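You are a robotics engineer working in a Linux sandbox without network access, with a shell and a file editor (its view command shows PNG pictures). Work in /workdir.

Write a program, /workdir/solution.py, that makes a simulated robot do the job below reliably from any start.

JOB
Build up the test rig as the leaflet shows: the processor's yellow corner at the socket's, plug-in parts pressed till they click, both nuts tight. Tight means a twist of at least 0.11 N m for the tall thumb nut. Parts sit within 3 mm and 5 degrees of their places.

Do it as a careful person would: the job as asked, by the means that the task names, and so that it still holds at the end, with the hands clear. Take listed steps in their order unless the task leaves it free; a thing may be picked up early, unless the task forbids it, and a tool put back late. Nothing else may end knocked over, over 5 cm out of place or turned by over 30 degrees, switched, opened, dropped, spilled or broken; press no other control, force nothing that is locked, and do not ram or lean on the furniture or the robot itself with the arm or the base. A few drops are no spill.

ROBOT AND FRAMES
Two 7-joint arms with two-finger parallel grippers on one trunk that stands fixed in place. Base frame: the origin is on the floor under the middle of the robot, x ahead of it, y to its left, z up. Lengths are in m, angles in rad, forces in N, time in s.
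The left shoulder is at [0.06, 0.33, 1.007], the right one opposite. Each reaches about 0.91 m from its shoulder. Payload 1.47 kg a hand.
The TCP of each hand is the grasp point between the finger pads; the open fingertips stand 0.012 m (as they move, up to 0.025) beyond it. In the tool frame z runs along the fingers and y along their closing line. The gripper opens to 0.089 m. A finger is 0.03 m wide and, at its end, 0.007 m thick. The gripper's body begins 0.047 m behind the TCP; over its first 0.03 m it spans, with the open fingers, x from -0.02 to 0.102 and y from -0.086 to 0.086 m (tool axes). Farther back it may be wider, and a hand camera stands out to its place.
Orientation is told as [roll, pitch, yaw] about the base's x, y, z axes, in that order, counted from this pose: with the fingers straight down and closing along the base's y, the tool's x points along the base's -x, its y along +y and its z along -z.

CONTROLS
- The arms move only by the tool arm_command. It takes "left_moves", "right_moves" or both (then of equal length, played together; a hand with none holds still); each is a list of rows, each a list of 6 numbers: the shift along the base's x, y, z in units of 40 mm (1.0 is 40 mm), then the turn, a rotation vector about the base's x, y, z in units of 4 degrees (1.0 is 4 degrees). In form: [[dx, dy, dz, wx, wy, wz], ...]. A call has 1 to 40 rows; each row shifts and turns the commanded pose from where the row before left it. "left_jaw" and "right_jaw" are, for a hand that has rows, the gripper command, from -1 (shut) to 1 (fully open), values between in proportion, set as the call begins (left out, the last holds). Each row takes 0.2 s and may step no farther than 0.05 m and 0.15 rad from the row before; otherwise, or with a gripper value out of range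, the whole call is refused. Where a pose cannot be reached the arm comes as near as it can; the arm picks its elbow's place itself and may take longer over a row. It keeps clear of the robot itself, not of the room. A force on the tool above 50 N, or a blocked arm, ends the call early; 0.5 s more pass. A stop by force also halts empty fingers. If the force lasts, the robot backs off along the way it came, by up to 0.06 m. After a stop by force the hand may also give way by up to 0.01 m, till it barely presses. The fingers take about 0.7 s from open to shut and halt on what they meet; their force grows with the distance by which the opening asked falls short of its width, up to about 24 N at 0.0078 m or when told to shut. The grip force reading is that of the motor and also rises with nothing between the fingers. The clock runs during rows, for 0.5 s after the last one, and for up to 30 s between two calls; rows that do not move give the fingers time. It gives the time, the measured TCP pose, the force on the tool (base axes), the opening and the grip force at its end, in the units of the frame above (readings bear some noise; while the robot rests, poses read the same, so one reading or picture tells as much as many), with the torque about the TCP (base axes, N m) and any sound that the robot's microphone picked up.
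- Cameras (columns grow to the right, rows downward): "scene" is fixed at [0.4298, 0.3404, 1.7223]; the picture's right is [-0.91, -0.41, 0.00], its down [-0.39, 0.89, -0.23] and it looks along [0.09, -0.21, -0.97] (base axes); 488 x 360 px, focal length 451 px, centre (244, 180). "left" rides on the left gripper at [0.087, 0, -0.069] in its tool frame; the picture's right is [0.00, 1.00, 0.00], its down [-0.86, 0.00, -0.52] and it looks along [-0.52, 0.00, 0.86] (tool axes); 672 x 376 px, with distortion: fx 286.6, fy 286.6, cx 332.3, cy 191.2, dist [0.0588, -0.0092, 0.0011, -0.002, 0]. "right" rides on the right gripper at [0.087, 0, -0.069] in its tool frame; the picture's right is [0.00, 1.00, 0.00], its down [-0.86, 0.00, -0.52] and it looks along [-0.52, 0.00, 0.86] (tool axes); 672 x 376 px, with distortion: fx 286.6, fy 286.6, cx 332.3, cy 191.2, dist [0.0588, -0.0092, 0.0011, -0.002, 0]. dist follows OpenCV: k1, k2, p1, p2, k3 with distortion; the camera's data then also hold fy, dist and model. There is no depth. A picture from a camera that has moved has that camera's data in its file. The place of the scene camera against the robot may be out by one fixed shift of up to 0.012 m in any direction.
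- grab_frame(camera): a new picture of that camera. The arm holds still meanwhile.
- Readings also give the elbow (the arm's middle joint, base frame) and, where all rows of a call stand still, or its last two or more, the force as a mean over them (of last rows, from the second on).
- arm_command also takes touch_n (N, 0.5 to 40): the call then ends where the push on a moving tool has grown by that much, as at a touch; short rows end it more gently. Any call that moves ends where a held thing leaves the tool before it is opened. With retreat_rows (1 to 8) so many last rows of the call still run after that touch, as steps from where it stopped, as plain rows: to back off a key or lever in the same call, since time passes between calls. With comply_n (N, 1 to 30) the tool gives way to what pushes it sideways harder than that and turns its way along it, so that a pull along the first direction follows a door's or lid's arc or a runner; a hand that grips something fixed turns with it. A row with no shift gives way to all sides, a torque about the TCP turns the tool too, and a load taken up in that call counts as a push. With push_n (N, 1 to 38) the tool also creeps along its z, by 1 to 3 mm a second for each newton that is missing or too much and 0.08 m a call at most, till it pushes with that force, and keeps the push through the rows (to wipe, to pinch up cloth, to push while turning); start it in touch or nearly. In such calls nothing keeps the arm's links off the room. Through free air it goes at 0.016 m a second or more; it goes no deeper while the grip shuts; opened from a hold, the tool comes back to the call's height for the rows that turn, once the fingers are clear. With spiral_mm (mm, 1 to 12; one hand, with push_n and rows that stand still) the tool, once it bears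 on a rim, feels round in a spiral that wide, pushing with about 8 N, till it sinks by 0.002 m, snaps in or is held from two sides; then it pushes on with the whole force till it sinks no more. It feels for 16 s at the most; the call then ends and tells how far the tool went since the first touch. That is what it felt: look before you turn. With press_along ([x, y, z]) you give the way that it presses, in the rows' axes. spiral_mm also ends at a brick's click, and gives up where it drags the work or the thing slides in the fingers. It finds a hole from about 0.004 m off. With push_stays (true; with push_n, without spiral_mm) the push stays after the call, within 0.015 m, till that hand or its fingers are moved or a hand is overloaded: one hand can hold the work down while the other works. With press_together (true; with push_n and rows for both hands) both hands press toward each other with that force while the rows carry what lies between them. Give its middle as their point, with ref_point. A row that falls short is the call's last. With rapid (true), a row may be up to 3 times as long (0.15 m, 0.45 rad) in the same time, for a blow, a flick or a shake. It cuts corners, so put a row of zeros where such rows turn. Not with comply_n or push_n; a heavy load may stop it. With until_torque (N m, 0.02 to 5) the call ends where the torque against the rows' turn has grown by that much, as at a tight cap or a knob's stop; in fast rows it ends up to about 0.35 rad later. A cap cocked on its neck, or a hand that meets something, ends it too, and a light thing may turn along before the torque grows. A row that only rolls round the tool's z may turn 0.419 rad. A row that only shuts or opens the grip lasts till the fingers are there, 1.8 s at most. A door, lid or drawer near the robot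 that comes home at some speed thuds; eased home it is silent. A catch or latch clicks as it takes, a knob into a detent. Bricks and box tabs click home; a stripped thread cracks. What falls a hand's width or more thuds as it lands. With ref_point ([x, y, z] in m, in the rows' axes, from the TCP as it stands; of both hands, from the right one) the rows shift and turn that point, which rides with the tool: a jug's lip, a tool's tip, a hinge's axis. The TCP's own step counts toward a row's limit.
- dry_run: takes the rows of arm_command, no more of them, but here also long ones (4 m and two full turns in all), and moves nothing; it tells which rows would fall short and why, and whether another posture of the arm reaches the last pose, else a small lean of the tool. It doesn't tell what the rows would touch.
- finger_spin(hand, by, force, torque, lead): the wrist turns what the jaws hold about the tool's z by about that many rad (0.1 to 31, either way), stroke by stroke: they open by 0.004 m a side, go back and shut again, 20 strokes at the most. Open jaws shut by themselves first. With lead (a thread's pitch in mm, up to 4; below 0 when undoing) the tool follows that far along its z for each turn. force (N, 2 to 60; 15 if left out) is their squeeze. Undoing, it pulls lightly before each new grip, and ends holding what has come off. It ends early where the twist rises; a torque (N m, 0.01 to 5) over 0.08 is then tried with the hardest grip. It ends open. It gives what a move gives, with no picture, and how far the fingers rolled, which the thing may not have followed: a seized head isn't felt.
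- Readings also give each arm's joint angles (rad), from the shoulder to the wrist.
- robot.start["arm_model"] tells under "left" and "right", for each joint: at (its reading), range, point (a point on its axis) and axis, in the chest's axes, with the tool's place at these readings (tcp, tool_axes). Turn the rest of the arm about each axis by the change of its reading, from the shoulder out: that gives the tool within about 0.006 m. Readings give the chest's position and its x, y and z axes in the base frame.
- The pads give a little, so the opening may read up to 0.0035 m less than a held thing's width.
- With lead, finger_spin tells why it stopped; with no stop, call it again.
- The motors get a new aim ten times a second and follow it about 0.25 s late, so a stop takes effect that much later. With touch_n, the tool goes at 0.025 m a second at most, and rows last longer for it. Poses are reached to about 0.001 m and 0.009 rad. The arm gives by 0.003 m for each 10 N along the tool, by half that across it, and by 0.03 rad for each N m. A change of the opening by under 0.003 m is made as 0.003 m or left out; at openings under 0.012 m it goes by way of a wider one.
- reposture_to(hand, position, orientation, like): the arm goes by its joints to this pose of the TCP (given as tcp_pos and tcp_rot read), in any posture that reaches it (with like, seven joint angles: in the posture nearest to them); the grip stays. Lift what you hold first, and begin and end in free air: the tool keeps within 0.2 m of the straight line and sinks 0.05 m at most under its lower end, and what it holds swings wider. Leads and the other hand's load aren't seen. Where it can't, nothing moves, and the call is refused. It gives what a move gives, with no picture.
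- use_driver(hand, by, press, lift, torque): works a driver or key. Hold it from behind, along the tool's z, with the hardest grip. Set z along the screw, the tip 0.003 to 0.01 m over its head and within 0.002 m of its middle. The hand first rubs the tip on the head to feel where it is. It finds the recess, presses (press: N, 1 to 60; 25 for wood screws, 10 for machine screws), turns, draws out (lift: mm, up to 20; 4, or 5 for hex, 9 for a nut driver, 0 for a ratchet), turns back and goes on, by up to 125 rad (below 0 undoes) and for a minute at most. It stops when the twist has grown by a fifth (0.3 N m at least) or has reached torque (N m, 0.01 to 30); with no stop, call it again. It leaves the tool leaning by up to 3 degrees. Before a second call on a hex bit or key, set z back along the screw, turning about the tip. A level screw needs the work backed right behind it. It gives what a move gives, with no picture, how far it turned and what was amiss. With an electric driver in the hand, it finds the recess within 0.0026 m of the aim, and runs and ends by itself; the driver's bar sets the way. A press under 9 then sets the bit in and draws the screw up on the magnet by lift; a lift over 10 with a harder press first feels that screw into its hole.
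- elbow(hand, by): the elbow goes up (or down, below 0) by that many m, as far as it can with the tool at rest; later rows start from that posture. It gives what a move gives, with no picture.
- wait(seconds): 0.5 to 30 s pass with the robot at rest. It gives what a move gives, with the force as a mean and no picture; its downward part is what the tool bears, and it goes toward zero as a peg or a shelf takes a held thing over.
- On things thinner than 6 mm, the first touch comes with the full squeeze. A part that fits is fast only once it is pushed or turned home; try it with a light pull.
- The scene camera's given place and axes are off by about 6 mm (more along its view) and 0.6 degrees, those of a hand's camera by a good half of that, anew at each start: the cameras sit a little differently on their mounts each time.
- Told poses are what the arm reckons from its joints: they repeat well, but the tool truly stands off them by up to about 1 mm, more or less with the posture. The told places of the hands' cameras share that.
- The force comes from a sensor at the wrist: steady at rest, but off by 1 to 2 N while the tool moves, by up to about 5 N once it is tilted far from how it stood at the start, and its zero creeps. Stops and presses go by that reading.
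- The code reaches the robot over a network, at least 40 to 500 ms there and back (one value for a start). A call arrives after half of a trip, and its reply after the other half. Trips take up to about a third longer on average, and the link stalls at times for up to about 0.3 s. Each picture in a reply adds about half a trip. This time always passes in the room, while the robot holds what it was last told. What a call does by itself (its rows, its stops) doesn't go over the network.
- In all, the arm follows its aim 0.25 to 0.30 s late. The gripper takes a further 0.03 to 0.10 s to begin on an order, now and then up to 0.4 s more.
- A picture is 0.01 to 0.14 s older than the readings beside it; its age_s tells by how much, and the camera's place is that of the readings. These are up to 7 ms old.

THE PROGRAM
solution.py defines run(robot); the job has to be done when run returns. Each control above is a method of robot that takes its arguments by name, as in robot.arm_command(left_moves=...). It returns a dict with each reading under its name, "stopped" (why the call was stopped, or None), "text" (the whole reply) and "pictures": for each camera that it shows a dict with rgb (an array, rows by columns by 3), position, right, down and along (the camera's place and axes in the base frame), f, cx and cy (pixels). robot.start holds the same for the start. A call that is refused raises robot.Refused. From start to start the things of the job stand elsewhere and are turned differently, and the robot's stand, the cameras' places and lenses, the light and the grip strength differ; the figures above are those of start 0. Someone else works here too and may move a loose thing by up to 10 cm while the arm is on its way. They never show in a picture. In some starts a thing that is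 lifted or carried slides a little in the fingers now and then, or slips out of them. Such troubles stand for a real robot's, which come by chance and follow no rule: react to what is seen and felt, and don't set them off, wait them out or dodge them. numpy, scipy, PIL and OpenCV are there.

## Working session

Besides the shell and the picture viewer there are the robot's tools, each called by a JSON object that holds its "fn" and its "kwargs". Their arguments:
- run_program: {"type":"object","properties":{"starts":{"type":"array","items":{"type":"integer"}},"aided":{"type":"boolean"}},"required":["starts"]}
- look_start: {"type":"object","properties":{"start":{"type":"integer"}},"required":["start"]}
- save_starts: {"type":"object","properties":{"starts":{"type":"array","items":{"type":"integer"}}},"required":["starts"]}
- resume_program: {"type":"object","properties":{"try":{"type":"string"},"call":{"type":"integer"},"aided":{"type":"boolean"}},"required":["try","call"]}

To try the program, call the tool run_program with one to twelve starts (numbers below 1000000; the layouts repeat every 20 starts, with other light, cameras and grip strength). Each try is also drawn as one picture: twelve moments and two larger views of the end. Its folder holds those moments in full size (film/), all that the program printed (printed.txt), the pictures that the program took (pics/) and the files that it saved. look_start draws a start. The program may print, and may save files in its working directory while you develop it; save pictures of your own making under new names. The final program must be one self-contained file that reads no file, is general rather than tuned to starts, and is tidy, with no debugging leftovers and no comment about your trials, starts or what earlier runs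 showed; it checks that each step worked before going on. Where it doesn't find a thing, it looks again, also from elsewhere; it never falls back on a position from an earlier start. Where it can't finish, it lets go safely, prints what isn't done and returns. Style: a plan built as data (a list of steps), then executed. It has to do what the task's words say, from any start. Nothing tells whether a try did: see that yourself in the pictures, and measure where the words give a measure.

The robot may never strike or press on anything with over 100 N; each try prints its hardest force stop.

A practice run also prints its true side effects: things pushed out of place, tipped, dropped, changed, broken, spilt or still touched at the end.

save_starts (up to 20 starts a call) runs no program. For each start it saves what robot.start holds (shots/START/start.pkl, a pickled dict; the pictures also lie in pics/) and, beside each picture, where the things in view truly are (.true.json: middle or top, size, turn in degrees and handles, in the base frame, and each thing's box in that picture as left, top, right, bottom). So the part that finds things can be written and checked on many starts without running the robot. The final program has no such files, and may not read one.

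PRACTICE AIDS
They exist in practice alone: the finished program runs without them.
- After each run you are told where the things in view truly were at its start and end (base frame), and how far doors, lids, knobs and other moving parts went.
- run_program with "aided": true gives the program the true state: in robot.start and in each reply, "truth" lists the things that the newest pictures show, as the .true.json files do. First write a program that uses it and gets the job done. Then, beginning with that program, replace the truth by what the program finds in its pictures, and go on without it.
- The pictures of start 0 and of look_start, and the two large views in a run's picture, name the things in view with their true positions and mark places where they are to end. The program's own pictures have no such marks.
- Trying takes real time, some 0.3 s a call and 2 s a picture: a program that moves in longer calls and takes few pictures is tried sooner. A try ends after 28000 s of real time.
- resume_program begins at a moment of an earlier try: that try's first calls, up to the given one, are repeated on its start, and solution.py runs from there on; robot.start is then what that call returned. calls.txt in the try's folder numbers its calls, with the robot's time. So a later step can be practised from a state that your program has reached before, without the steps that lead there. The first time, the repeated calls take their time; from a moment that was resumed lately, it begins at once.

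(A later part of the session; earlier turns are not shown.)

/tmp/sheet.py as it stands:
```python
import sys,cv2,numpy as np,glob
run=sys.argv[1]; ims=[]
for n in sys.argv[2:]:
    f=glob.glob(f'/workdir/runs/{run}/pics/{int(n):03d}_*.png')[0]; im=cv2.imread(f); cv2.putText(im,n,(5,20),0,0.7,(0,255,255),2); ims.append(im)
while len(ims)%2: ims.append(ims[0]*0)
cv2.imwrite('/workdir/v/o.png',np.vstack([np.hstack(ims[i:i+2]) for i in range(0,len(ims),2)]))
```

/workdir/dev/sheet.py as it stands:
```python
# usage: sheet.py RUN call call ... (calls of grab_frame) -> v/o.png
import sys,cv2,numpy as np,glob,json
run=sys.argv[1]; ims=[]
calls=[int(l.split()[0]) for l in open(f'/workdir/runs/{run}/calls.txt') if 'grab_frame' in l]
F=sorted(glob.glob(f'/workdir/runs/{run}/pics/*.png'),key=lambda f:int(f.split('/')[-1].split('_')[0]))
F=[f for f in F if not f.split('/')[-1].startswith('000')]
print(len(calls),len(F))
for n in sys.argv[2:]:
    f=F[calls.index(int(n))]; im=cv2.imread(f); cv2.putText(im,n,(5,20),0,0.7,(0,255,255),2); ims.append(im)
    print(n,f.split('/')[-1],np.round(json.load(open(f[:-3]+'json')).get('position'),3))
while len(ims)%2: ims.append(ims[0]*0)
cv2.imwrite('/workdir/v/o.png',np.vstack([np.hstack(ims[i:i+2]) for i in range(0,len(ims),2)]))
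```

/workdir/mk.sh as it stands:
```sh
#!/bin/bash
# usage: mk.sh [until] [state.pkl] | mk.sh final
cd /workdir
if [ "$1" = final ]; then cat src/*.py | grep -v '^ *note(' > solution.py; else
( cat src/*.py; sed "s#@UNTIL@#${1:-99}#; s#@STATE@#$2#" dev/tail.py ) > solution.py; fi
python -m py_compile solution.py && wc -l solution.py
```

```bash
cd /workdir; for s in 4 21 26; do echo == $s; sed -n '/==== 4/,$p' runs/038_start$s/trace.txt | grep -E "====|!!!!| fing |spun|touch |spiral [0-9-]|locate|route|seated" | grep -v touch_n | sed "s/'force': 15, //; s/, 'lead': 0.7//; s/the twist at the wrist rose to the//" | cut -c1-170; done
```

```text
== 4
==== 4 first thumb nut (call 91)
     route take install ('l', np.float64(2.4), 'w17.8/31.8', '', 'slant', 0, 0, array([ 0.,  0., 49.]), array([ 0.,  0., -1.])) 1.5s
!!!! SHALLOW 5.5
   * touch 11.78 [ 0.2 -0.5 -0.3]
   * spiral 7.58
116 241s fing l {'by': 11, 'torque': 0.15} [560.  129.3 826.6] F [0.3 0.1 0. ] w 27.9 fingers rolled: 10.996 | strokes: 5
   * spun -4.95
118 281s fing l {'by': 11, 'torque': 0.15} [560.3 129.8 820.2] F [ 0.5 -0.1  0.1] w 27.9 fingers rolled: 10.996 | strokes: 5
   * spun 1.45
120 328s fing l {'by': 11, 'torque': 0.15} [560.1 129.8 819.6] F [0.7 0.3 0. ] w 27.9 fingers rolled: 10.996 | strokes: 5
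   * spun 2.05
122 362s fing l {'by': 11, 'torque': 0.15} [560.4 129.1 821.1] F [0.7 0.4 0.1] w 27.9 fingers rolled: 5.288 | strokes: 5 | stopped:  torque asked for
   * spun 0.55
123 374s fing l {'by': 0.6, 'torque': 0.19} [560.3 129.1 821.1] F [0.8 0.4 0.2] w 26.1 fingers rolled: 0.017 | strokes: 2 | stopped:  torque asked for
     fit#53 is_seated first thumb nut q0.92 n451 [-0.08 -0.34 -0.45 -0.27  0.02  1.92] 0.3s
   * seated 0.92 [-0.08 -0.34 -0.45 -0.27  0.02  1.92]
==== 5 second thumb nut (call 131)
     route take install ('r', np.float64(2.1), 'w17.8/31.8', '', 'slant', 0, 0, array([ 0.,  0., 49.]), array([ 0.,  0., -1.])) 1.2s
   * touch 4.49 [ 0.3 -0.7  0.3]
152 458s fing r {'by': 11, 'torque': 0.15} [560.7  45.5 822.9] F [ 0.4 -0.1  0.5] w 27.9 fingers rolled: 10.996 | strokes: 5
!!!! second thumb nut: ABORTED
     * locate#63 q0.91 s74216 [561.21  45.52 790.06] tilt 0 19.3s
     route return_to_nut ('l', np.float64(2.4), 'w17.8/27.8', '', 'slant', 0, 0, array([ 0.,  0., 49.]), array([ 0.,  0., -1.])) 4.0s
173 560s fing l {'by': 11, 'torque': 0.15} [561.6  45.1 820.1] F [0.5 0.1 0. ] w 27.9 fingers rolled: 10.996 | strokes: 5
   * spun 1.52
175 599s fing l {'by': 11, 'torque': 0.15} [561.1  45.5 820.1] F [ 0.6 -0.2  0. ] w 27.9 fingers rolled: 10.996 | strokes: 5
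   * spun 1.52
177 633s fing l {'by': 11, 'torque': 0.15} [561.2  45.3 821. ] F [ 0.4 -0.2  0. ] w 27.9 fingers rolled: 4.974 | strokes: 4 | stopped:  torque asked for
   * spun 0.62
178 644s fing l {'by': 0.6, 'torque': 0.19} [561.1  44.9 821. ] F [ 0.3 -0.3 -0.2] w 26.1 fingers rolled: 0.017 | strokes: 2 | stopped:  torque asked for
     fit#68 is_seated second thumb nut q0.87 n286 [-0.    0.29 -0.79  0.    0.04 -1.65] 0.1s
   * seated 0.87 [-0.    0.29 -0.79  0.    0.04 -1.65]
!!!! cpu 73
== 21
==== 4 first thumb nut (call 125)
     route take install ('r', np.float64(2.5), 'w17.8/31.8', '', 'slant', 0, 0, array([ 0.,  0., 49.]), array([ 0.,  0., -1.])) 1.8s
   * touch 4.48 [ 1.3 -0.8  0.1]
145 325s fing r {'by': 3, 'torque': 0.15} [428.7  19.  823.7] F [ 1.2  0.3 -0.1] w 27.9 fingers rolled: 3.002 | strokes: 2
!!!! first thumb nut: ABORTED
     * locate#74 q0.90 s73997 [429.01  19.44 790.83] tilt 0 17.6s
     route return_to_nut ('l', np.float64(2.4), 'w17.8/27.8', '', 'slant', 0, 0, array([ 0.,  0., 49.]), array([ 0.,  0., -1.])) 3.9s
165 422s fing l {'by': 11, 'torque': 0.15} [429.5  19.5 819.7] F [-0.2 -0.2 -0.2] w 27.6 fingers rolled: 10.996 | strokes: 5
   * spun 1.61
167 463s fing l {'by': 11, 'torque': 0.15} [428.6  19.6 821.3] F [-0.4 -0.4 -0.6] w 26.7 fingers rolled: 10.996 | strokes: 5
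   * spun 0.01
169 510s fing l {'by': 11, 'torque': 0.15} [428.7  19.5 819.8] F [-0.5 -0.1 -0.1] w 26.1 fingers rolled: 10.996 | strokes: 5
   * spun 1.51
171 536s fing l {'by': 11, 'torque': 0.15} [428.7  18.9 820.9] F [-0.3 -0.3 -0.2] w 26.1 fingers rolled: 2.443 | strokes: 4 | stopped:  torque asked for
   * spun 0.41
172 547s fing l {'by': 0.6, 'torque': 0.19} [428.9  18.5 820.8] F [-0.3 -0.2 -0.3] w 26.1 fingers rolled: 0.017 | strokes: 2 | stopped:  torque asked for
     fit#79 is_seated first thumb nut q0.92 n492 [-0.18 -0.01 -0.44  0.1  -0.09  1.33] 0.2s
   * seated 0.92 [-0.18 -0.01 -0.44  0.1  -0.09  1.33]
==== 5 second thumb nut (call 180)
     route take install ('r', np.float64(2.2), 'w17.8/31.8', '', 'slant', 0, 0, array([ 0.,  0., 49.]), array([ 0.,  0., -1.])) 1.2s
!!!! SHALLOW 6.5
   * touch 10.47 [ 0.7 -0.1  0.2]
   * spiral 10.27
203 644s fing r {'by': 11, 'torque': 0.15} [428.4 -65.7 828.9] F [ 0.5 -0.4 -0.1] w 27.9 fingers rolled: 10.996 | strokes: 5
   * spun -7.17
205 693s fing r {'by': 11, 'torque': 0.15} [428.5 -65.2 821.9] F [ 0.7 -0.2  0.1] w 27.9 fingers rolled: 10.996 | strokes: 5
   * spun -0.17
207 732s fing r {'by': 11, 'torque': 0.15} [428.8 -65.3 820.5] F [ 0.8 -0.3 -0.1] w 27.9 fingers rolled: 10.996 | strokes: 5
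   * spun 1.23
209 768s fing r {'by': 11, 'torque': 0.15} [428.5 -64.9 821.3] F [ 0.7 -0.3  0.1] w 27.9 fingers rolled: 5.061 | strokes: 4 | stopped:  torque asked for
   * spun 0.43
210 780s fing r {'by': 0.6, 'torque': 0.19} [428.7 -65.  821.3] F [ 0.7 -0.2  0.3] w 26.1 fingers rolled: 0.017 | strokes: 2 | stopped:  torque asked for
     fit#90 is_seated second thumb nut q0.89 n478 [-0.02  0.02 -0.43  0.13 -0.64  0.25] 0.2s
   * seated 0.89 [-0.02  0.02 -0.43  0.13 -0.64  0.25]
!!!! cpu 119
== 26
==== 4 first thumb nut (call 113)
     route take install ('r', np.float64(2.1), 'w17.8/31.8', '', 'slant', 0, 0, array([ 0.,  0., 49.]), array([ 0.,  0., -1.])) 2.0s
!!!! SHALLOW 7
   * touch 10.03 [0.1 0.6 1. ]
   * spiral 9.63
136 335s fing r {'by': 11, 'torque': 0.15} [563.3 -28.8 828.1] F [0.3 0.4 0.2] w 27.9 fingers rolled: 10.996 | strokes: 5
   * spun -6.28
138 384s fing r {'by': 11, 'torque': 0.15} [564.2 -28.9 820. ] F [0.  1.  0.8] w 27.9 fingers rolled: 10.996 | strokes: 5
   * spun 1.82
140 424s fing r {'by': 11, 'torque': 0.15} [563.6 -28.6 820.6] F [0.3 1.  0.7] w 27.9 fingers rolled: 10.996 | strokes: 5
   * spun 1.22
142 459s fing r {'by': 11, 'torque': 0.15} [563.9 -28.2 820.5] F [0.3 0.7 0.6] w 27.9 fingers rolled: 5.061 | strokes: 4 | stopped:  torque asked for
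   * spun 1.32
143 471s fing r {'by': 0.6, 'torque': 0.19} [564.1 -28.5 820.5] F [0.3 0.6 0.2] w 26.0 fingers rolled: 0.017 | strokes: 2 | stopped:  torque asked for
     fit#60 is_seated first thumb nut q0.92 n470 [ 0.05 -0.16 -0.25  0.29  0.27  2.63] 0.3s
   * seated 0.92 [ 0.05 -0.16 -0.25  0.29  0.27  2.63]
==== 5 second thumb nut (call 151)
     route take install ('r', np.float64(2.0), 'w17.8/31.8', '', 'slant', 0, 0, array([ 0.,  0., 49.]), array([ 0.,  0., -1.])) 1.5s
   * touch 5.4 [0.1 0.8 0.9]
   * spiral 5.1
176 587s fing r {'by': 31, 'torque': 0.15} [ 565.3 -112.2  822.6] F [0.  0.7 0.6] w 27.9 fingers rolled: 17.802 | strokes: 7
!!!! second thumb nut: ABORTED
     * locate#70 q0.84 s62930 [ 565.12 -112.4   789.25] tilt 0 16.1s
     route return_to_nut ('r', np.float64(2.4), 'w17.8/27.8', '', 'slant', 0, 0, array([ 0.,  0., 49.]), array([ 0.,  0., -1.])) 4.1s
197 679s fing r {'by': 11, 'torque': 0.15} [ 565.5 -112.3  820.6] F [0.6 0.8 0.3] w 26.0 fingers rolled: 10.996 | strokes: 5
   * spun 1.22
199 724s fing r {'by': 11, 'torque': 0.15} [ 565.3 -113.6  820.8] F [0.4 0.5 0.9] w 26.0 fingers rolled: 9.285 | strokes: 5 | stopped:  torque asked for
   * spun 1.02
200 736s fing r {'by': 0.6, 'torque': 0.19} [ 565.2 -113.7  820.8] F [0.5 0.9 0.4] w 26.0 fingers rolled: 0.017 | strokes: 2 | stopped:  torque asked for
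     fit#75 is_seated second thumb nut q0.83 n473 [ 0.04 -0.04 -0.28  0.08 -0.12 -1.17] 0.2s
   * seated 0.83 [ 0.04 -0.04 -0.28  0.08 -0.12 -1.17]
!!!! cpu 98
```

```bash
cd /workdir; rm -rf src_v17; cp -r src src_v17; ./mk.sh final; cp solution.py /tmp/final_v17.py; grep -n "note(\|_d(\|open(\|pickle\|truth\|trial\|start [0-9]" solution.py; awk 'length>135' solution.py | cut -c1-80
```

```text
2334 solution.py
        floor = [block(*(corner + 15 - way), *(2 * np.abs(way) + (way == 0) * 40
                    cost += strain(route.arm, tool, [tool @ at(z=-STANDOFF)]) + 
```

{"fn": "run_program", "kwargs": {"starts": [70,71,72,73,74,75,76,77,78,79]}}

```text
start 70: the program ran to its end; ended at 1178 s after 536 calls; force stops 0; side effects: none; picture: runs/039_start70/film.png
truly, at the start (base frame, m): test rig middle [0.549, -0.035, 0.76], turned -89.0 degrees; test processor middle [0.372, -0.196, 0.76], turned -86.0 degrees; processor cooler middle [0.481, -0.234, 0.752], turned 97.0 degrees; memory module middle [0.495, 0.177, 0.765], turned -180.0 degrees; memory module middle [0.537, 0.177, 0.765], turned -180.0 degrees; graphics card middle [0.629, 0.177, 0.783], turned -90.0 degrees; network card middle [0.577, 0.211, 0.778], turned -90.0 degrees; flash drive middle [0.582, 0.13, 0.788], turned -90.0 degrees; round beeper middle [0.395, 0.22, 0.758], turned -90.0 degrees; start module middle [0.395, 0.14, 0.759], turned -90.0 degrees; code display middle [0.443, 0.22, 0.765], turned -90.0 degrees; clock module middle [0.443, 0.14, 0.765], turned -90.0 degrees; square heat sink middle [0.563, -0.221, 0.747], turned -16.0 degrees; long heat sink middle [0.732, -0.26, 0.746], turned -79.0 degrees; tall thumb nut middle [0.356, -0.248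, 0.764], turned 94.0 degrees; tall thumb nut middle [0.397, -0.282, 0.764], turned 94.0 degrees
truly, at the end (base frame, m): test rig middle [0.549, -0.036, 0.76], turned -89.0 degrees; processor cooler middle [0.513, -0.024, 0.779], turned -89.0 degrees; memory module middle [0.52, -0.12, 0.778], turned -89.0 degrees; memory module middle [0.52, -0.098, 0.778], turned -89.0 degrees; graphics card middle [0.643, -0.022, 0.796], turned -89.0 degrees; network card middle [0.603, 0.015, 0.791], turned -89.0 degrees; flash drive middle [0.616, -0.108, 0.801], turned -89.0 degrees; round beeper middle [0.451, 0.035, 0.771], turned -89.0 degrees; start module middle [0.452, 0.001, 0.771], turned -90.0 degrees; code display middle [0.451, -0.034, 0.778], turned -89.0 degrees; clock module middle [0.452, -0.073, 0.778], turned -89.0 degrees; square heat sink middle [0.604, -0.057, 0.767], turned 91.0 degrees; long heat sink middle [0.563, -0.023, 0.769], turned -89.0 degrees; tall thumb nut middle [0.512, 0.018, 0.787], turned -119.0 degrees; tall thumb nut middle [0.513, -0.066, 0.787], turned 117.0 degrees; cooler fan middle [0.513, -0.024, 0.794], turned 91.0 degrees
second thumb nut: it slipped out of the fingers

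start 71: the program ran to its end; ended at 1135 s after 521 calls; force stops 0; side effects: none; picture: runs/039_start71/film.png
truly, at the start (base frame, m): test rig middle [0.381, -0.03, 0.76], turned -93.0 degrees; test processor middle [0.275, -0.207, 0.76], turned -90.0 degrees; processor cooler middle [0.36, -0.214, 0.752], turned -89.0 degrees; memory module middle [0.36, 0.183, 0.765], turned -178.0 degrees; memory module middle [0.402, 0.184, 0.765], turned -178.0 degrees; graphics card middle [0.494, 0.188, 0.783], turned -88.0 degrees; network card middle [0.441, 0.219, 0.778], turned -88.0 degrees; flash drive middle [0.448, 0.139, 0.788], turned -88.0 degrees; start module middle [0.261, 0.142, 0.759], turned -88.0 degrees; code display middle [0.306, 0.224, 0.765], turned -88.0 degrees; square heat sink middle [0.538, -0.195, 0.747], turned 85.0 degrees; long heat sink middle [0.419, -0.288, 0.746], turned 95.0 degrees; tall thumb nut middle [0.255, -0.258, 0.764], turned 90.0 degrees; tall thumb nut middle [0.293, -0.294, 0.764], turned 90.0 degrees; cooler fan middle [0.476, -0.222, 0.746], turned -79.0 degrees; card holder middle [0.38, 0.183, 0.748], turned -88.0 degrees
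truly, at the end (base frame, m): test rig middle [0.38, -0.03, 0.76], turned -93.0 degrees; processor cooler middle [0.345, -0.015, 0.779], turned 87.0 degrees; memory module middle [0.345, -0.112, 0.778], turned -93.0 degrees; memory module middle [0.346, -0.09, 0.778], turned -93.0 degrees; graphics card middle [0.475, -0.023, 0.796], turned -94.0 degrees; network card middle [0.438, 0.017, 0.791], turned -93.0 degrees; flash drive middle [0.442, -0.106, 0.801], turned -94.0 degrees; round beeper middle [0.288, 0.048, 0.771], turned -93.0 degrees; start module middle [0.286, 0.014, 0.771], turned 86.0 degrees; code display middle [0.282, -0.021, 0.778], turned -94.0 degrees; clock module middle [0.28, -0.059, 0.778], turned -94.0 degrees; square heat sink middle [0.434, -0.055, 0.767], turned 176.0 degrees; long heat sink middle [0.396, -0.018, 0.769], turned -93.0 degrees; tall thumb nut middle [0.347, 0.026, 0.787], turned -122.0 degrees; tall thumb nut middle [0.342, -0.057, 0.787], turned 106.0 degrees; cooler fan middle [0.345, -0.015, 0.794], turned -3.0 degrees

start 72: the program ran to its end; ended at 1458 s after 551 calls; force stops 0; side effects: none; picture: runs/039_start72/film.png
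truly, at the start (base frame, m): test rig middle [0.565, 0.015, 0.76], turned -90.0 degrees; test processor middle [0.433, -0.137, 0.76], turned -90.0 degrees; processor cooler middle [0.625, -0.185, 0.752], turned 137.0 degrees; memory module middle [0.506, 0.23, 0.765], turned -173.0 degrees; memory module middle [0.548, 0.235, 0.765], turned -173.0 degrees; graphics card middle [0.64, 0.246, 0.783], turned -83.0 degrees; network card middle [0.584, 0.273, 0.778], turned -83.0 degrees; flash drive middle [0.598, 0.193, 0.788], turned -83.0 degrees; round beeper middle [0.402, 0.262, 0.758], turned -83.0 degrees; start module middle [0.411, 0.182, 0.759], turned -83.0 degrees; code display middle [0.449, 0.267, 0.765], turned -83.0 degrees; clock module middle [0.459, 0.188, 0.765], turned -83.0 degrees; square heat sink middle [0.734, -0.026, 0.747], turned 148.0 degrees; long heat sink middle [0.521, -0.159, 0.746], turned 47.0 degrees; tall thumb nut middle [0.413, -0.188, 0.764], turned 90.0 degrees; tall thumb nut middle [0.451, -0.224, 0.764], turned 90.0 degrees
truly, at the end (base frame, m): test rig middle [0.564, 0.014, 0.76], turned -90.0 degrees; processor cooler middle [0.528, 0.025, 0.779], turned -90.0 degrees; memory module middle [0.534, -0.07, 0.778], turned -90.0 degrees; memory module middle [0.534, -0.048, 0.778], turned -90.0 degrees; graphics card middle [0.658, 0.026, 0.796], turned -90.0 degrees; network card middle [0.619, 0.064, 0.791], turned -90.0 degrees; flash drive middle [0.63, -0.059, 0.801], turned -90.0 degrees; round beeper middle [0.468, 0.086, 0.771], turned 93.0 degrees; start module middle [0.468, 0.052, 0.771], turned -90.0 degrees; code display middle [0.466, 0.017, 0.778], turned -90.0 degrees; clock module middle [0.466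, -0.022, 0.778], turned -90.0 degrees; square heat sink middle [0.619, -0.008, 0.767], turned -180.0 degrees; long heat sink middle [0.579, 0.026, 0.769], turned 90.0 degrees; tall thumb nut middle [0.528, 0.068, 0.787], turned -73.0 degrees; tall thumb nut middle [0.528, -0.016, 0.787], turned -74.0 degrees; cooler fan middle [0.528, 0.025, 0.794], turned -90.0 degrees
beeper: it slipped out of the fingers

start 73: the program ran to its end; ended at 1238 s after 510 calls; force stops 0; side effects: none; picture: runs/039_start73/film.png
truly, at the start (base frame, m): test rig middle [0.515, 0.115, 0.76], turned -90.0 degrees; test processor middle [0.428, -0.059, 0.76], turned -94.0 degrees; processor cooler middle [0.344, 0.059, 0.752], turned 102.0 degrees; memory module middle [0.512, 0.339, 0.765], turned 176.0 degrees; memory module middle [0.554, 0.335, 0.765], turned 176.0 degrees; graphics card middle [0.646, 0.328, 0.783], turned -94.0 degrees; network card middle [0.596, 0.366, 0.778], turned -94.0 degrees; flash drive middle [0.595, 0.285, 0.788], turned -94.0 degrees; round beeper middle [0.415, 0.389, 0.758], turned -94.0 degrees; start module middle [0.409, 0.309, 0.759], turned -94.0 degrees; code display middle [0.463, 0.385, 0.765], turned -94.0 degrees; clock module middle [0.457, 0.306, 0.765], turned -94.0 degrees; square heat sink middle [0.583, -0.155, 0.747], turned -151.0 degrees; long heat sink middle [0.683, -0.046, 0.746], turned -152.0 degrees; tall thumb nut middle [0.405, -0.108, 0.764], turned 86.0 degrees; tall thumb nut middle [0.44, -0.147, 0.764], turned 86.0 degrees
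truly, at the end (base frame, m): test rig middle [0.514, 0.115, 0.76], turned -90.0 degrees; processor cooler middle [0.479, 0.126, 0.779], turned 90.0 degrees; memory module middle [0.485, 0.031, 0.778], turned -90.0 degrees; memory module middle [0.485, 0.053, 0.778], turned -90.0 degrees; graphics card middle [0.609, 0.128, 0.796], turned -90.0 degrees; network card middle [0.569, 0.165, 0.791], turned -90.0 degrees; flash drive middle [0.581, 0.042, 0.801], turned -90.0 degrees; round beeper middle [0.418, 0.187, 0.771], turned -90.0 degrees; start module middle [0.418, 0.153, 0.771], turned -90.0 degrees; code display middle [0.416, 0.118, 0.778], turned -90.0 degrees; clock module middle [0.417, 0.079, 0.778], turned -91.0 degrees; square heat sink middle [0.569, 0.093, 0.767], turned 0.0 degrees; long heat sink middle [0.529, 0.127, 0.769], turned -90.0 degrees; tall thumb nut middle [0.478, 0.169, 0.787], turned -46.0 degrees; tall thumb nut middle [0.478, 0.085, 0.787], turned -117.0 degrees; cooler fan middle [0.479, 0.126, 0.794], turned 90.0 degrees
long heat sink: the long heat sink is not where it was

start 74: the program ran to its end; ended at 1115 s after 509 calls; force stops 0; side effects: none; picture: runs/039_start74/film.png
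truly, at the start (base frame, m): test rig middle [0.563, -0.041, 0.76], turned -94.0 degrees; test processor middle [0.354, -0.126, 0.76], turned -89.0 degrees; processor cooler middle [0.485, -0.224, 0.752], turned -96.0 degrees; memory module middle [0.501, 0.187, 0.765], turned 174.0 degrees; memory module middle [0.543, 0.183, 0.765], turned 174.0 degrees; graphics card middle [0.635, 0.172, 0.783], turned -96.0 degrees; network card middle [0.586, 0.212, 0.778], turned -96.0 degrees; flash drive middle [0.582, 0.131, 0.788], turned -96.0 degrees; round beeper middle [0.407, 0.241, 0.758], turned -96.0 degrees; start module middle [0.398, 0.162, 0.759], turned -96.0 degrees; code display middle [0.454, 0.236, 0.765], turned -96.0 degrees; clock module middle [0.445, 0.157, 0.765], turned -96.0 degrees; square heat sink middle [0.379, -0.055, 0.747], turned 127.0 degrees; long heat sink middle [0.647, -0.262, 0.746], turned 110.0 degrees; tall thumb nut middle [0.335, -0.177, 0.764], turned 91.0 degrees; tall thumb nut middle [0.373, -0.213, 0.764], turned 91.0 degrees
truly, at the end (base frame, m): test rig middle [0.562, -0.041, 0.76], turned -94.0 degrees; processor cooler middle [0.528, -0.026, 0.779], turned 86.0 degrees; memory module middle [0.527, -0.123, 0.778], turned -94.0 degrees; memory module middle [0.529, -0.101, 0.778], turned -94.0 degrees; graphics card middle [0.657, -0.035, 0.796], turned -94.0 degrees; network card middle [0.62, 0.005, 0.791], turned -94.0 degrees; flash drive middle [0.624, -0.118, 0.801], turned -93.0 degrees; round beeper middle [0.471, 0.037, 0.771], turned -93.0 degrees; start module middle [0.469, 0.003, 0.771], turned -94.0 degrees; code display middle [0.465, -0.032, 0.778], turned -94.0 degrees; clock module middle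 [0.462, -0.071, 0.778], turned -94.0 degrees; square heat sink middle [0.616, -0.066, 0.767], turned -94.0 degrees; long heat sink middle [0.578, -0.03, 0.769], turned -94.0 degrees; tall thumb nut middle [0.53, 0.015, 0.787], turned -123.0 degrees; tall thumb nut middle [0.525, -0.069, 0.787], turned 60.0 degrees; cooler fan middle [0.528, -0.026, 0.794], turned 86.0 degrees

start 75: the program ran to its end; ended at 325 s after 145 calls; force stops 0; side effects: rig power sink on the floor; picture: runs/039_start75/film.png
truly, at the start (base frame, m): test rig middle [0.565, 0.015, 0.76], turned -90.0 degrees; test processor middle [0.438, -0.156, 0.76], turned -91.0 degrees; processor cooler middle [0.546, -0.172, 0.752], turned 59.0 degrees; memory module middle [0.503, 0.238, 0.765], turned 178.0 degrees; memory module middle [0.545, 0.236, 0.765], turned 178.0 degrees; graphics card middle [0.637, 0.232, 0.783], turned -92.0 degrees; network card middle [0.586, 0.268, 0.778], turned -92.0 degrees; flash drive middle [0.588, 0.187, 0.788], turned -92.0 degrees; round beeper middle [0.405, 0.285, 0.758], turned -92.0 degrees; start module middle [0.401, 0.205, 0.759], turned -92.0 degrees; code display middle [0.453, 0.283, 0.765], turned -92.0 degrees; clock module middle [0.45, 0.203, 0.765], turned -92.0 degrees; square heat sink middle [0.769, -0.202, 0.747], turned 161.0 degrees; long heat sink middle [0.701, -0.175, 0.746], turned -24.0 degrees; tall thumb nut middle [0.417, -0.207, 0.764], turned 89.0 degrees; tall thumb nut middle [0.454, -0.244, 0.764], turned 89.0 degrees
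truly, at the end (base frame, m): test rig middle [0.565, 0.015, 0.76], turned -90.0 degrees; test processor middle [0.438, -0.156, 0.76], turned -91.0 degrees; processor cooler middle [0.546, -0.172, 0.752], turned 59.0 degrees; memory module middle [0.503, 0.238, 0.765], turned 178.0 degrees; memory module middle [0.545, 0.236, 0.765], turned 178.0 degrees; graphics card middle [0.637, 0.232, 0.783], turned -92.0 degrees; network card middle [0.586, 0.268, 0.778], turned -92.0 degrees; flash drive middle [0.588, 0.187, 0.788], turned -92.0 degrees; round beeper middle [0.405, 0.285, 0.758], turned -92.0 degrees; start module middle [0.401, 0.205, 0.759], turned -92.0 degrees; code display middle [0.453, 0.283, 0.765], turned -92.0 degrees; clock module middle [0.45, 0.203, 0.765], turned -92.0 degrees; square heat sink middle [0.769, -0.202, 0.747], turned 161.0 degrees; long heat sink middle [0.376, -0.125, 0.009], turned 75.0 degrees; tall thumb nut middle [0.417, -0.207, 0.764], turned 89.0 degrees; tall thumb nut middle [0.454, -0.244, 0.764], turned 89.0 degrees
long heat sink: it slipped out of the fingers
Stopped at the long heat sink: it cannot be found. Not done: long heat sink, square heat sink, processor, cooler, first thumb nut, second thumb nut, fan, first memory module, second memory module, clock module, code display, start module, beeper, graphics card, network card, flash drive.

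start 76: the program ran to its end; ended at 1156 s after 516 calls; force stops 0; side effects: none; picture: runs/039_start76/film.png
truly, at the start (base frame, m): test rig middle [0.616, 0.07, 0.76], turned -88.0 degrees; test processor middle [0.476, -0.089, 0.76], turned -87.0 degrees; processor cooler middle [0.566, -0.112, 0.752], turned -89.0 degrees; memory module middle [0.548, 0.284, 0.765], turned 177.0 degrees; memory module middle [0.59, 0.282, 0.765], turned 177.0 degrees; graphics card middle [0.682, 0.276, 0.783], turned -93.0 degrees; network card middle [0.632, 0.313, 0.778], turned -93.0 degrees; flash drive middle [0.632, 0.232, 0.788], turned -93.0 degrees; round beeper middle [0.451, 0.333, 0.758], turned -93.0 degrees; start module middle [0.446, 0.253, 0.759], turned -93.0 degrees; code display middle [0.498, 0.33, 0.765], turned -93.0 degrees; clock module middle [0.494, 0.25, 0.765], turned -93.0 degrees; square heat sink middle [0.746, -0.148, 0.747], turned 75.0 degrees; long heat sink middle [0.64, -0.171, 0.746], turned -113.0 degrees; tall thumb nut middle [0.458, -0.141, 0.764], turned 93.0 degrees; tall thumb nut middle [0.498, -0.175, 0.764], turned 93.0 degrees
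truly, at the end (base frame, m): test rig middle [0.615, 0.07, 0.76], turned -88.0 degrees; processor cooler middle [0.579, 0.081, 0.779], turned 92.0 degrees; memory module middle [0.588, -0.015, 0.778], turned -88.0 degrees; memory module middle [0.587, 0.007, 0.778], turned -88.0 degrees; graphics card middle [0.709, 0.086, 0.796], turned -88.0 degrees; network card middle [0.669, 0.122, 0.791], turned -88.0 degrees; flash drive middle [0.684, 0.0, 0.801], turned -88.0 degrees; round beeper middle [0.517, 0.139, 0.771], turned 92.0 degrees; start module middle [0.518, 0.105, 0.771], turned 92.0 degrees; code display middle [0.517, 0.07, 0.778], turned -88.0 degrees; clock module middle [0.519, 0.031, 0.778], turned -88.0 degrees; square heat sink middle [0.671, 0.05, 0.767], turned -178.0 degrees; long heat sink middle [0.63, 0.083, 0.769], turned -88.0 degrees; tall thumb nut middle [0.578, 0.123, 0.787], turned 64.0 degrees; tall thumb nut middle [0.58, 0.039, 0.787], turned -39.0 degrees; cooler fan middle [0.579, 0.081, 0.794], turned 92.0 degrees

start 77: the program ran to its end; ended at 1169 s after 505 calls; force stops 0; side effects: none; picture: runs/039_start77/film.png
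truly, at the start (base frame, m): test rig middle [0.633, 0.016, 0.76], turned -91.0 degrees; test processor middle [0.482, -0.15, 0.76], turned -101.0 degrees; processor cooler middle [0.597, -0.161, 0.752], turned -90.0 degrees; memory module middle [0.607, 0.233, 0.765], turned -179.0 degrees; memory module middle [0.649, 0.233, 0.765], turned -179.0 degrees; graphics card middle [0.742, 0.235, 0.783], turned -89.0 degrees; network card middle [0.689, 0.268, 0.778], turned -89.0 degrees; flash drive middle [0.695, 0.187, 0.788], turned -89.0 degrees; round beeper middle [0.507, 0.274, 0.758], turned -89.0 degrees; start module middle [0.508, 0.194, 0.759], turned -89.0 degrees; code display middle [0.555, 0.275, 0.765], turned -89.0 degrees; clock module middle [0.556, 0.195, 0.765], turned -89.0 degrees; square heat sink middle [0.855, -0.245, 0.747], turned -107.0 degrees; long heat sink middle [0.778, -0.148, 0.746], turned -145.0 degrees; tall thumb nut middle [0.452, -0.196, 0.764], turned 79.0 degrees; tall thumb nut middle [0.483, -0.238, 0.764], turned 79.0 degrees
truly, at the end (base frame, m): test rig middle [0.632, 0.015, 0.76], turned -91.0 degrees; processor cooler middle [0.596, 0.027, 0.779], turned -91.0 degrees; memory module middle [0.601, -0.068, 0.778], turned -91.0 degrees; memory module middle [0.601, -0.046, 0.778], turned -91.0 degrees; graphics card middle [0.727, 0.026, 0.796], turned -91.0 degrees; network card middle [0.688, 0.064, 0.791], turned -91.0 degrees; flash drive middle [0.697, -0.059, 0.801], turned -91.0 degrees; round beeper middle [0.538, 0.089, 0.771], turned 89.0 degrees; start module middle [0.537, 0.055, 0.771], turned 89.0 degrees; code display middle [0.535, 0.02, 0.778], turned -91.0 degrees; clock module middle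 [0.534, -0.019, 0.778], turned -91.0 degrees; square heat sink middle [0.687, -0.007, 0.767], turned -91.0 degrees; long heat sink middle [0.648, 0.027, 0.769], turned 89.0 degrees; tall thumb nut middle [0.597, 0.07, 0.787], turned -116.0 degrees; tall thumb nut middle [0.596, -0.014, 0.787], turned -121.0 degrees; cooler fan middle [0.596, 0.027, 0.794], turned 89.0 degrees

start 78: the program ran to its end; ended at 1190 s after 511 calls; force stops 0; side effects: none; picture: runs/039_start78/film.png
truly, at the start (base frame, m): test rig middle [0.449, 0.07, 0.76], turned -91.0 degrees; test processor middle [0.335, -0.097, 0.76], turned -94.0 degrees; processor cooler middle [0.474, -0.139, 0.752], turned -13.0 degrees; memory module middle [0.436, 0.29, 0.765], turned 179.0 degrees; memory module middle [0.478, 0.289, 0.765], turned 179.0 degrees; graphics card middle [0.571, 0.287, 0.783], turned -91.0 degrees; network card middle [0.519, 0.322, 0.778], turned -91.0 degrees; flash drive middle [0.522, 0.241, 0.788], turned -91.0 degrees; round beeper middle [0.337, 0.335, 0.758], turned -91.0 degrees; start module middle [0.336, 0.255, 0.759], turned -91.0 degrees; code display middle [0.385, 0.334, 0.765], turned -91.0 degrees; clock module middle [0.384, 0.254, 0.765], turned -91.0 degrees; square heat sink middle [0.625, -0.032, 0.747], turned 69.0 degrees; long heat sink middle [0.638, 0.041, 0.746], turned 113.0 degrees; tall thumb nut middle [0.312, -0.146, 0.764], turned 86.0 degrees; tall thumb nut middle [0.347, -0.185, 0.764], turned 86.0 degrees
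truly, at the end (base frame, m): test rig middle [0.449, 0.071, 0.76], turned -91.0 degrees; processor cooler middle [0.414, 0.084, 0.779], turned 89.0 degrees; memory module middle [0.418, -0.013, 0.778], turned -91.0 degrees; memory module middle [0.418, 0.009, 0.778], turned -91.0 degrees; graphics card middle [0.544, 0.081, 0.796], turned -91.0 degrees; network card middle [0.505, 0.119, 0.791], turned -90.0 degrees; flash drive middle [0.514, -0.003, 0.801], turned -91.0 degrees; round beeper middle [0.354, 0.144, 0.771], turned -90.0 degrees; start module middle [0.353, 0.11, 0.771], turned -91.0 degrees; code display middle [0.351, 0.075, 0.778], turned -91.0 degrees; clock module middle [0.351, 0.036, 0.778], turned -91.0 degrees; square heat sink middle [0.504, 0.048, 0.767], turned 89.0 degrees; long heat sink middle [0.464, 0.082, 0.769], turned 89.0 degrees; tall thumb nut middle [0.414, 0.125, 0.787], turned 64.0 degrees; tall thumb nut middle [0.413, 0.041, 0.787], turned 65.0 degrees; cooler fan middle [0.414, 0.084, 0.794], turned 179.0 degrees

start 79: the program ran to its end; ended at 1161 s after 520 calls; force stops 0; side effects: none; picture: runs/039_start79/film.png
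truly, at the start (base frame, m): test rig middle [0.495, 0.068, 0.76], turned -91.0 degrees; test processor middle [0.389, -0.096, 0.76], turned -96.0 degrees; processor cooler middle [0.481, -0.144, 0.752], turned -87.0 degrees; memory module middle [0.45, 0.29, 0.765], turned -176.0 degrees; memory module middle [0.491, 0.293, 0.765], turned -176.0 degrees; graphics card middle [0.584, 0.3, 0.783], turned -86.0 degrees; network card middle [0.529, 0.33, 0.778], turned -86.0 degrees; flash drive middle [0.54, 0.25, 0.788], turned -86.0 degrees; round beeper middle [0.347, 0.326, 0.758], turned -86.0 degrees; start module middle [0.353, 0.246, 0.759], turned -86.0 degrees; code display middle [0.394, 0.329, 0.765], turned -86.0 degrees; clock module middle [0.401, 0.249, 0.765], turned -86.0 degrees; square heat sink middle [0.561, -0.195, 0.747], turned 180.0 degrees; long heat sink middle [0.679, -0.105, 0.746], turned -36.0 degrees; tall thumb nut middle [0.364, -0.144, 0.764], turned 84.0 degrees; tall thumb nut middle [0.398, -0.184, 0.764], turned 84.0 degrees
truly, at the end (base frame, m): test rig middle [0.495, 0.069, 0.76], turned -91.0 degrees; processor cooler middle [0.459, 0.082, 0.779], turned -91.0 degrees; memory module middle [0.463, -0.014, 0.778], turned -91.0 degrees; memory module middle [0.464, 0.008, 0.778], turned -91.0 degrees; graphics card middle [0.589, 0.079, 0.796], turned -91.0 degrees; network card middle [0.55, 0.118, 0.791], turned -91.0 degrees; flash drive middle [0.559, -0.005, 0.801], turned -91.0 degrees; round beeper middle [0.4, 0.143, 0.771], turned -91.0 degrees; start module middle [0.399, 0.109, 0.771], turned -91.0 degrees; code display middle [0.397, 0.074, 0.778], turned -91.0 degrees; clock module middle [0.396, 0.035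, 0.778], turned -92.0 degrees; square heat sink middle [0.549, 0.046, 0.767], turned 89.0 degrees; long heat sink middle [0.51, 0.081, 0.769], turned -91.0 degrees; tall thumb nut middle [0.46, 0.124, 0.787], turned -27.0 degrees; tall thumb nut middle [0.458, 0.04, 0.787], turned 85.0 degrees; cooler fan middle [0.459, 0.082, 0.794], turned -1.0 degrees
```

```bash
cd /workdir; sed -n 36,66p runs/039_start75/calls.txt | tr '\n' ';'; echo; python dev/sheet.py 039_start75 $(sed -n 38,70p runs/039_start75/calls.txt | grep grab | awk '{print $1}' | head -6); cat src/h_pinch.py | sed -n 125,208p
```

```text
36 65.3 s grab_frame;37 67.0 s reposture_to;38 67.1 s grab_frame;39 87.0 s reposture_to;40 88.3 s arm_command;41 88.4 s grab_frame;42 92.5 s arm_command;43 92.6 s grab_frame;44 93.8 s arm_command;45 93.9 s grab_frame;46 95.5 s arm_command;47 97.1 s arm_command;48 98.7 s arm_command;49 100.5 s arm_command;50 105.6 s reposture_to;51 110.6 s arm_command;52 112.0 s arm_command;53 113.1 s arm_command;54 114.7 s arm_command;55 117.8 s arm_command;56 120.0 s reposture_to;57 123.1 s reposture_to;58 123.9 s arm_command;59 124.0 s grab_frame;60 127.9 s arm_command;61 128.0 s grab_frame;62 129.2 s arm_command;63 129.4 s grab_frame;64 130.9 s arm_command;65 132.0 s arm_command;66 133.4 s arm_command;
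53 53
38 048_right.png [ 0.676 -0.115  1.141]
41 052_right.png [ 0.702 -0.176  0.988]
43 055_right.png [ 0.702 -0.174  0.905]
45 057_right.png [ 0.702 -0.172  0.894]
59 075_left.png [0.486 0.001 0.946]
61 078_left.png [ 0.487 -0.003  0.868]
    @staticmethod
    def half(inner, outer, tip):
        return [[(-15.8, inner, tip - 42), (15.8, outer + 7, tip)], [(-7.3, inner, tip - 45), (7.3, outer + 14, tip - 8)],
                [(-17, 0, -47), (17, outer + 35, tip - 39)], [(-22, 0, -77), (104, 88, -45)],
                [(-50, 0, -170), (112, 72, -75)]]

    def distances(self, points):
        local = ((points - self.grips[:, None, :3, 3]) @ self.grips[:, :3, :3]).transpose(2, 0, 1)[:, :, None]
        local[1] = np.abs(local[1])
        low, high = self.boxes.transpose(2, 3, 0, 1)[..., None]
        return np.maximum(low - local, local - high).max(0).min((1, 2))

    def gaps(self, other):
        return np.minimum(self.distances(other.points), other.distances(self.points))


def meeting(part, giving, taking, easel):
    """The cheapest pose in the air at which both arms reach a part, as (cost, pose)."""
    toward_giver = np.array([0, giving.arm.outward, 0])
    along, across = taking.grip[:3, 2], unit(np.cross(taking.grip[:3, 2], giving.grip[:3, 2] + 0.01 * taking.grip[:3, 0]))
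    best = (np.inf, None)
    for tilt in (20, 45, 70, 90):
        down = np.sin(tilt * DEG) * toward_giver - np.cos(tilt * DEG) * UP
        ahead = np.cross(UP, toward_giver)
        attitude = np.c_[down, ahead, np.cross(down, ahead)] @ np.c_[along, across, np.cross(along, across)].T
        for x, roll, yaw in ((430, 0, 0), (430, 35, 0), (430, -35, 0), (370, 0, 25), (370, 0, -25)):
            pose = at(x, 0, MEETING_HEIGHT, yaw) @ turned(y=roll) @ frame(axes=attitude) @ at(*-part.shape.middle)
            cost = (tilt / 60) ** 2 + abs(roll + yaw) / 100
            for route in (giving, taking):
                tool = pose @ route.grip
                if cost < best[0]:
                    clear = clearance(tool, route.opening, [easel], 30) >= 30 and np.allclose(carried(tool), tool)
                    cost += strain(route.arm, tool, [tool @ at(z=-STANDOFF)]) + (route is giving) * slant(tool) / 40 if clear else np.inf
            best = min(best, (cost, pose), key=lambda entry: entry[0])
    return best


def by_handover(part, routes, onward, obstacles, easel):
    """The cheapest of the pinches from which the other arm can take the part over for one of the onward routes."""
    best, takers, tried = None, onward and Hands(onward), 0
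    for route in routes if onward else ():
        if route.cost + min(map(cost_of, onward)) + 2 > cost_of(best) or tried > (8 if best else 60):
            break
        gaps = takers.gaps(Hands([route]))
        costs = np.where(gaps > 1.5, [taking.cost for taking in onward] + 4 / np.clip(gaps, 1, 8), np.inf)
        for giver in {taking.arm.other for taking, cost in zip(onward, costs) if route.cost + cost + 1 < cost_of(best)}:
            giving = taken_by(giver, route, part, obstacles)
            for k in [k for k in costs.argsort() if giving and onward[k].arm is not giver and costs[k] < np.inf][:2]:
                effort, pose = meeting(part, giving, onward[k], easel)
                tried += 1
                if giving.cost + costs[k] + effort < cost_of(best):
                    best = replace(giving, cost=giving.cost + costs[k] + effort, target=pose, release=route.opening, onward=onward[k])
    return best


def shove(part, arms, obstacles, way_length=35):
    """A route on which shut fingers push a part along what it lies on, into more room, or None."""
    ground, points, routes = relief(obstacles), apply(part.pose, part.shape.points), []
    crowding = cv2.GaussianBlur(np.minimum(ground - TABLE_Z, 40), (0, 0), 20)
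    solid = cv2.erode(ground, np.ones((5, 5)))
    tips = np.vstack([FINGER_END, FINGER_END * (1, -1, 1)]) + (0, 0, finger_reach(0))
    for angle in range(0, 360, 15):
        along = at(*part.middle[:2], 0, angle)
        way, local = along[:3, 0], apply(inverse(along), points)
        blocked = [np.mean(headroom(solid, points + far * way) < -1) for far in np.linspace(0, way_length, 8)]
        end = along[:3, 3] + way_length * way
        for turn in range(0, 360, 90):
            behind = local[np.abs(local[:, 1]) < 19, 0].min() - 19
            tool = along @ tool_pose((behind, 0, finger_reach(0)), turn)
            sweep = np.linspace(0, way_length + (4 if turn % 180 == 0 else 12), 8)[:, None] * way
            floor = 0.7 - headroom(ground, apply(tool, tips) + sweep[:, None]).min()
            bite = local[(np.abs(local[:, 1]) < 6) & (local[:, 0] < 0), 2].max(initial=0) - floor
            if bite > 0.8:
                cost = (50 * (max(blocked) - blocked[0]) - headroom(crowding, end) / 3 + 3 / bite
                        + length(end[:2] - (480, 0)) / 30)
                routes.append((cost, raised(tool, floor), sweep))
    for cost, tool, sweep in sorted(routes, key=lambda entry: entry[0]):
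        for arm in arms:
            poses = [shifted(tool, shift) for shift in sweep[[0, 3, -1]]]
            if strain(arm, overhead(arm, tool), poses) < 1.2 and min(clearance(raised(pose, 2), 0, obstacles) for pose in poses) > 1:
                return Route(cost, inverse(part.pose) @ tool, 0, 0, True, arm, shifted(part.pose, sweep[-1]))
    return None
```

View /workdir/runs/039_start75/film.png

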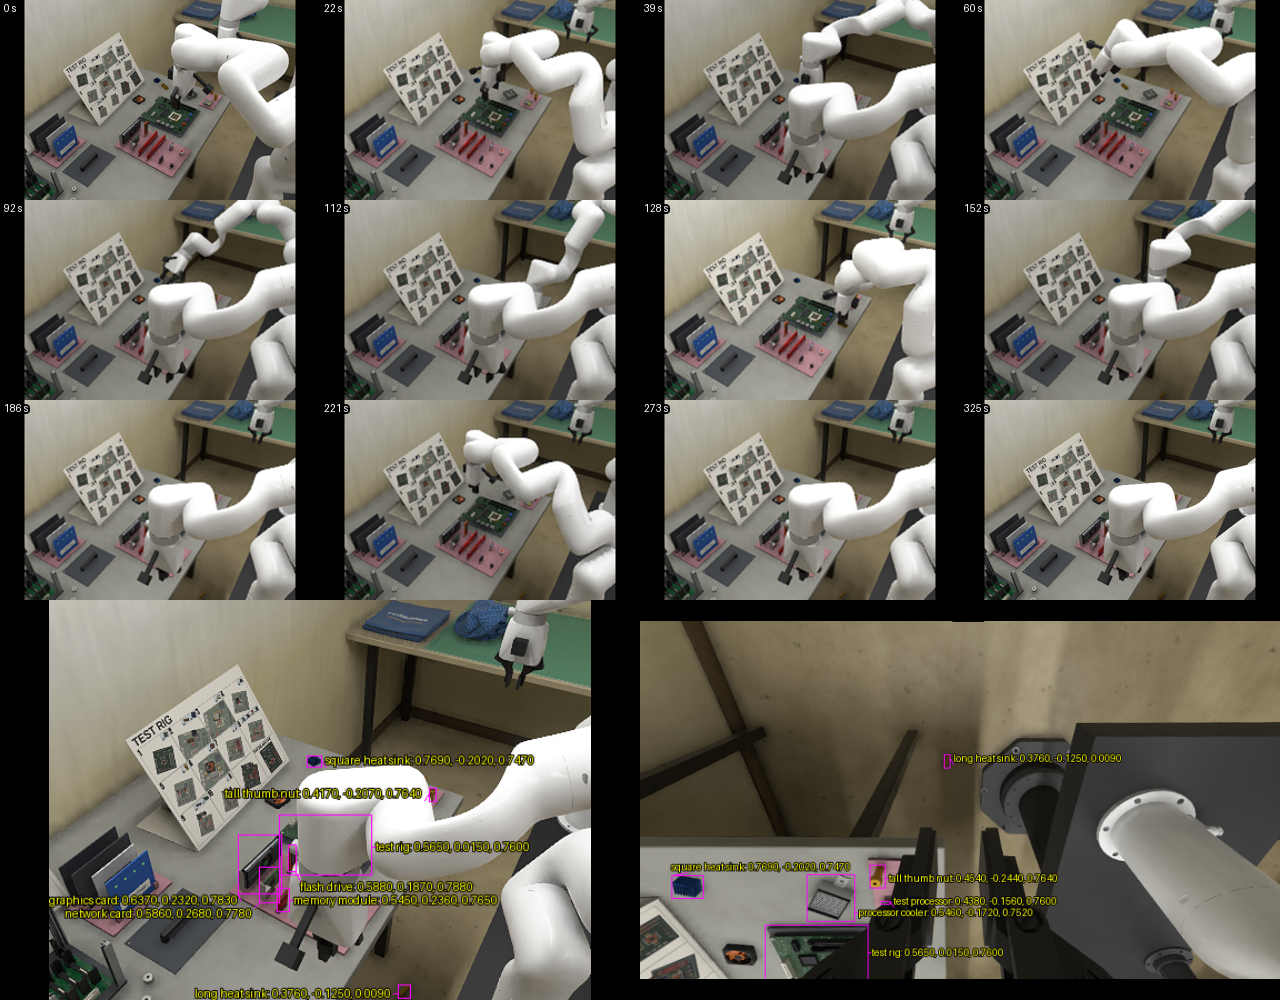

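```bash
cd /workdir; sed -n 64,76p runs/039_start75/calls.txt | tr '\n' ';'; echo; python dev/sheet.py 039_start75 59 63 $(sed -n 66,90p runs/039_start75/calls.txt | grep grab | awk '{print $1}' | head -2)
```

```text
64 130.9 s arm_command;65 132.0 s arm_command;66 133.4 s arm_command;67 135.3 s arm_command;68 137.0 s reposture_to;69 137.8 s arm_command;70 140.1 s reposture_to;71 142.5 s reposture_to;72 143.7 s arm_command;73 143.8 s grab_frame;74 146.5 s reposture_to;75 146.6 s grab_frame;76 149.3 s reposture_to;
53 53
59 075_left.png [0.486 0.001 0.946]
63 080_left.png [ 0.487 -0.004  0.857]
73 092_right.png [ 0.452 -0.091  0.945]
75 094_right.png [ 0.538 -0.004  0.945]
```

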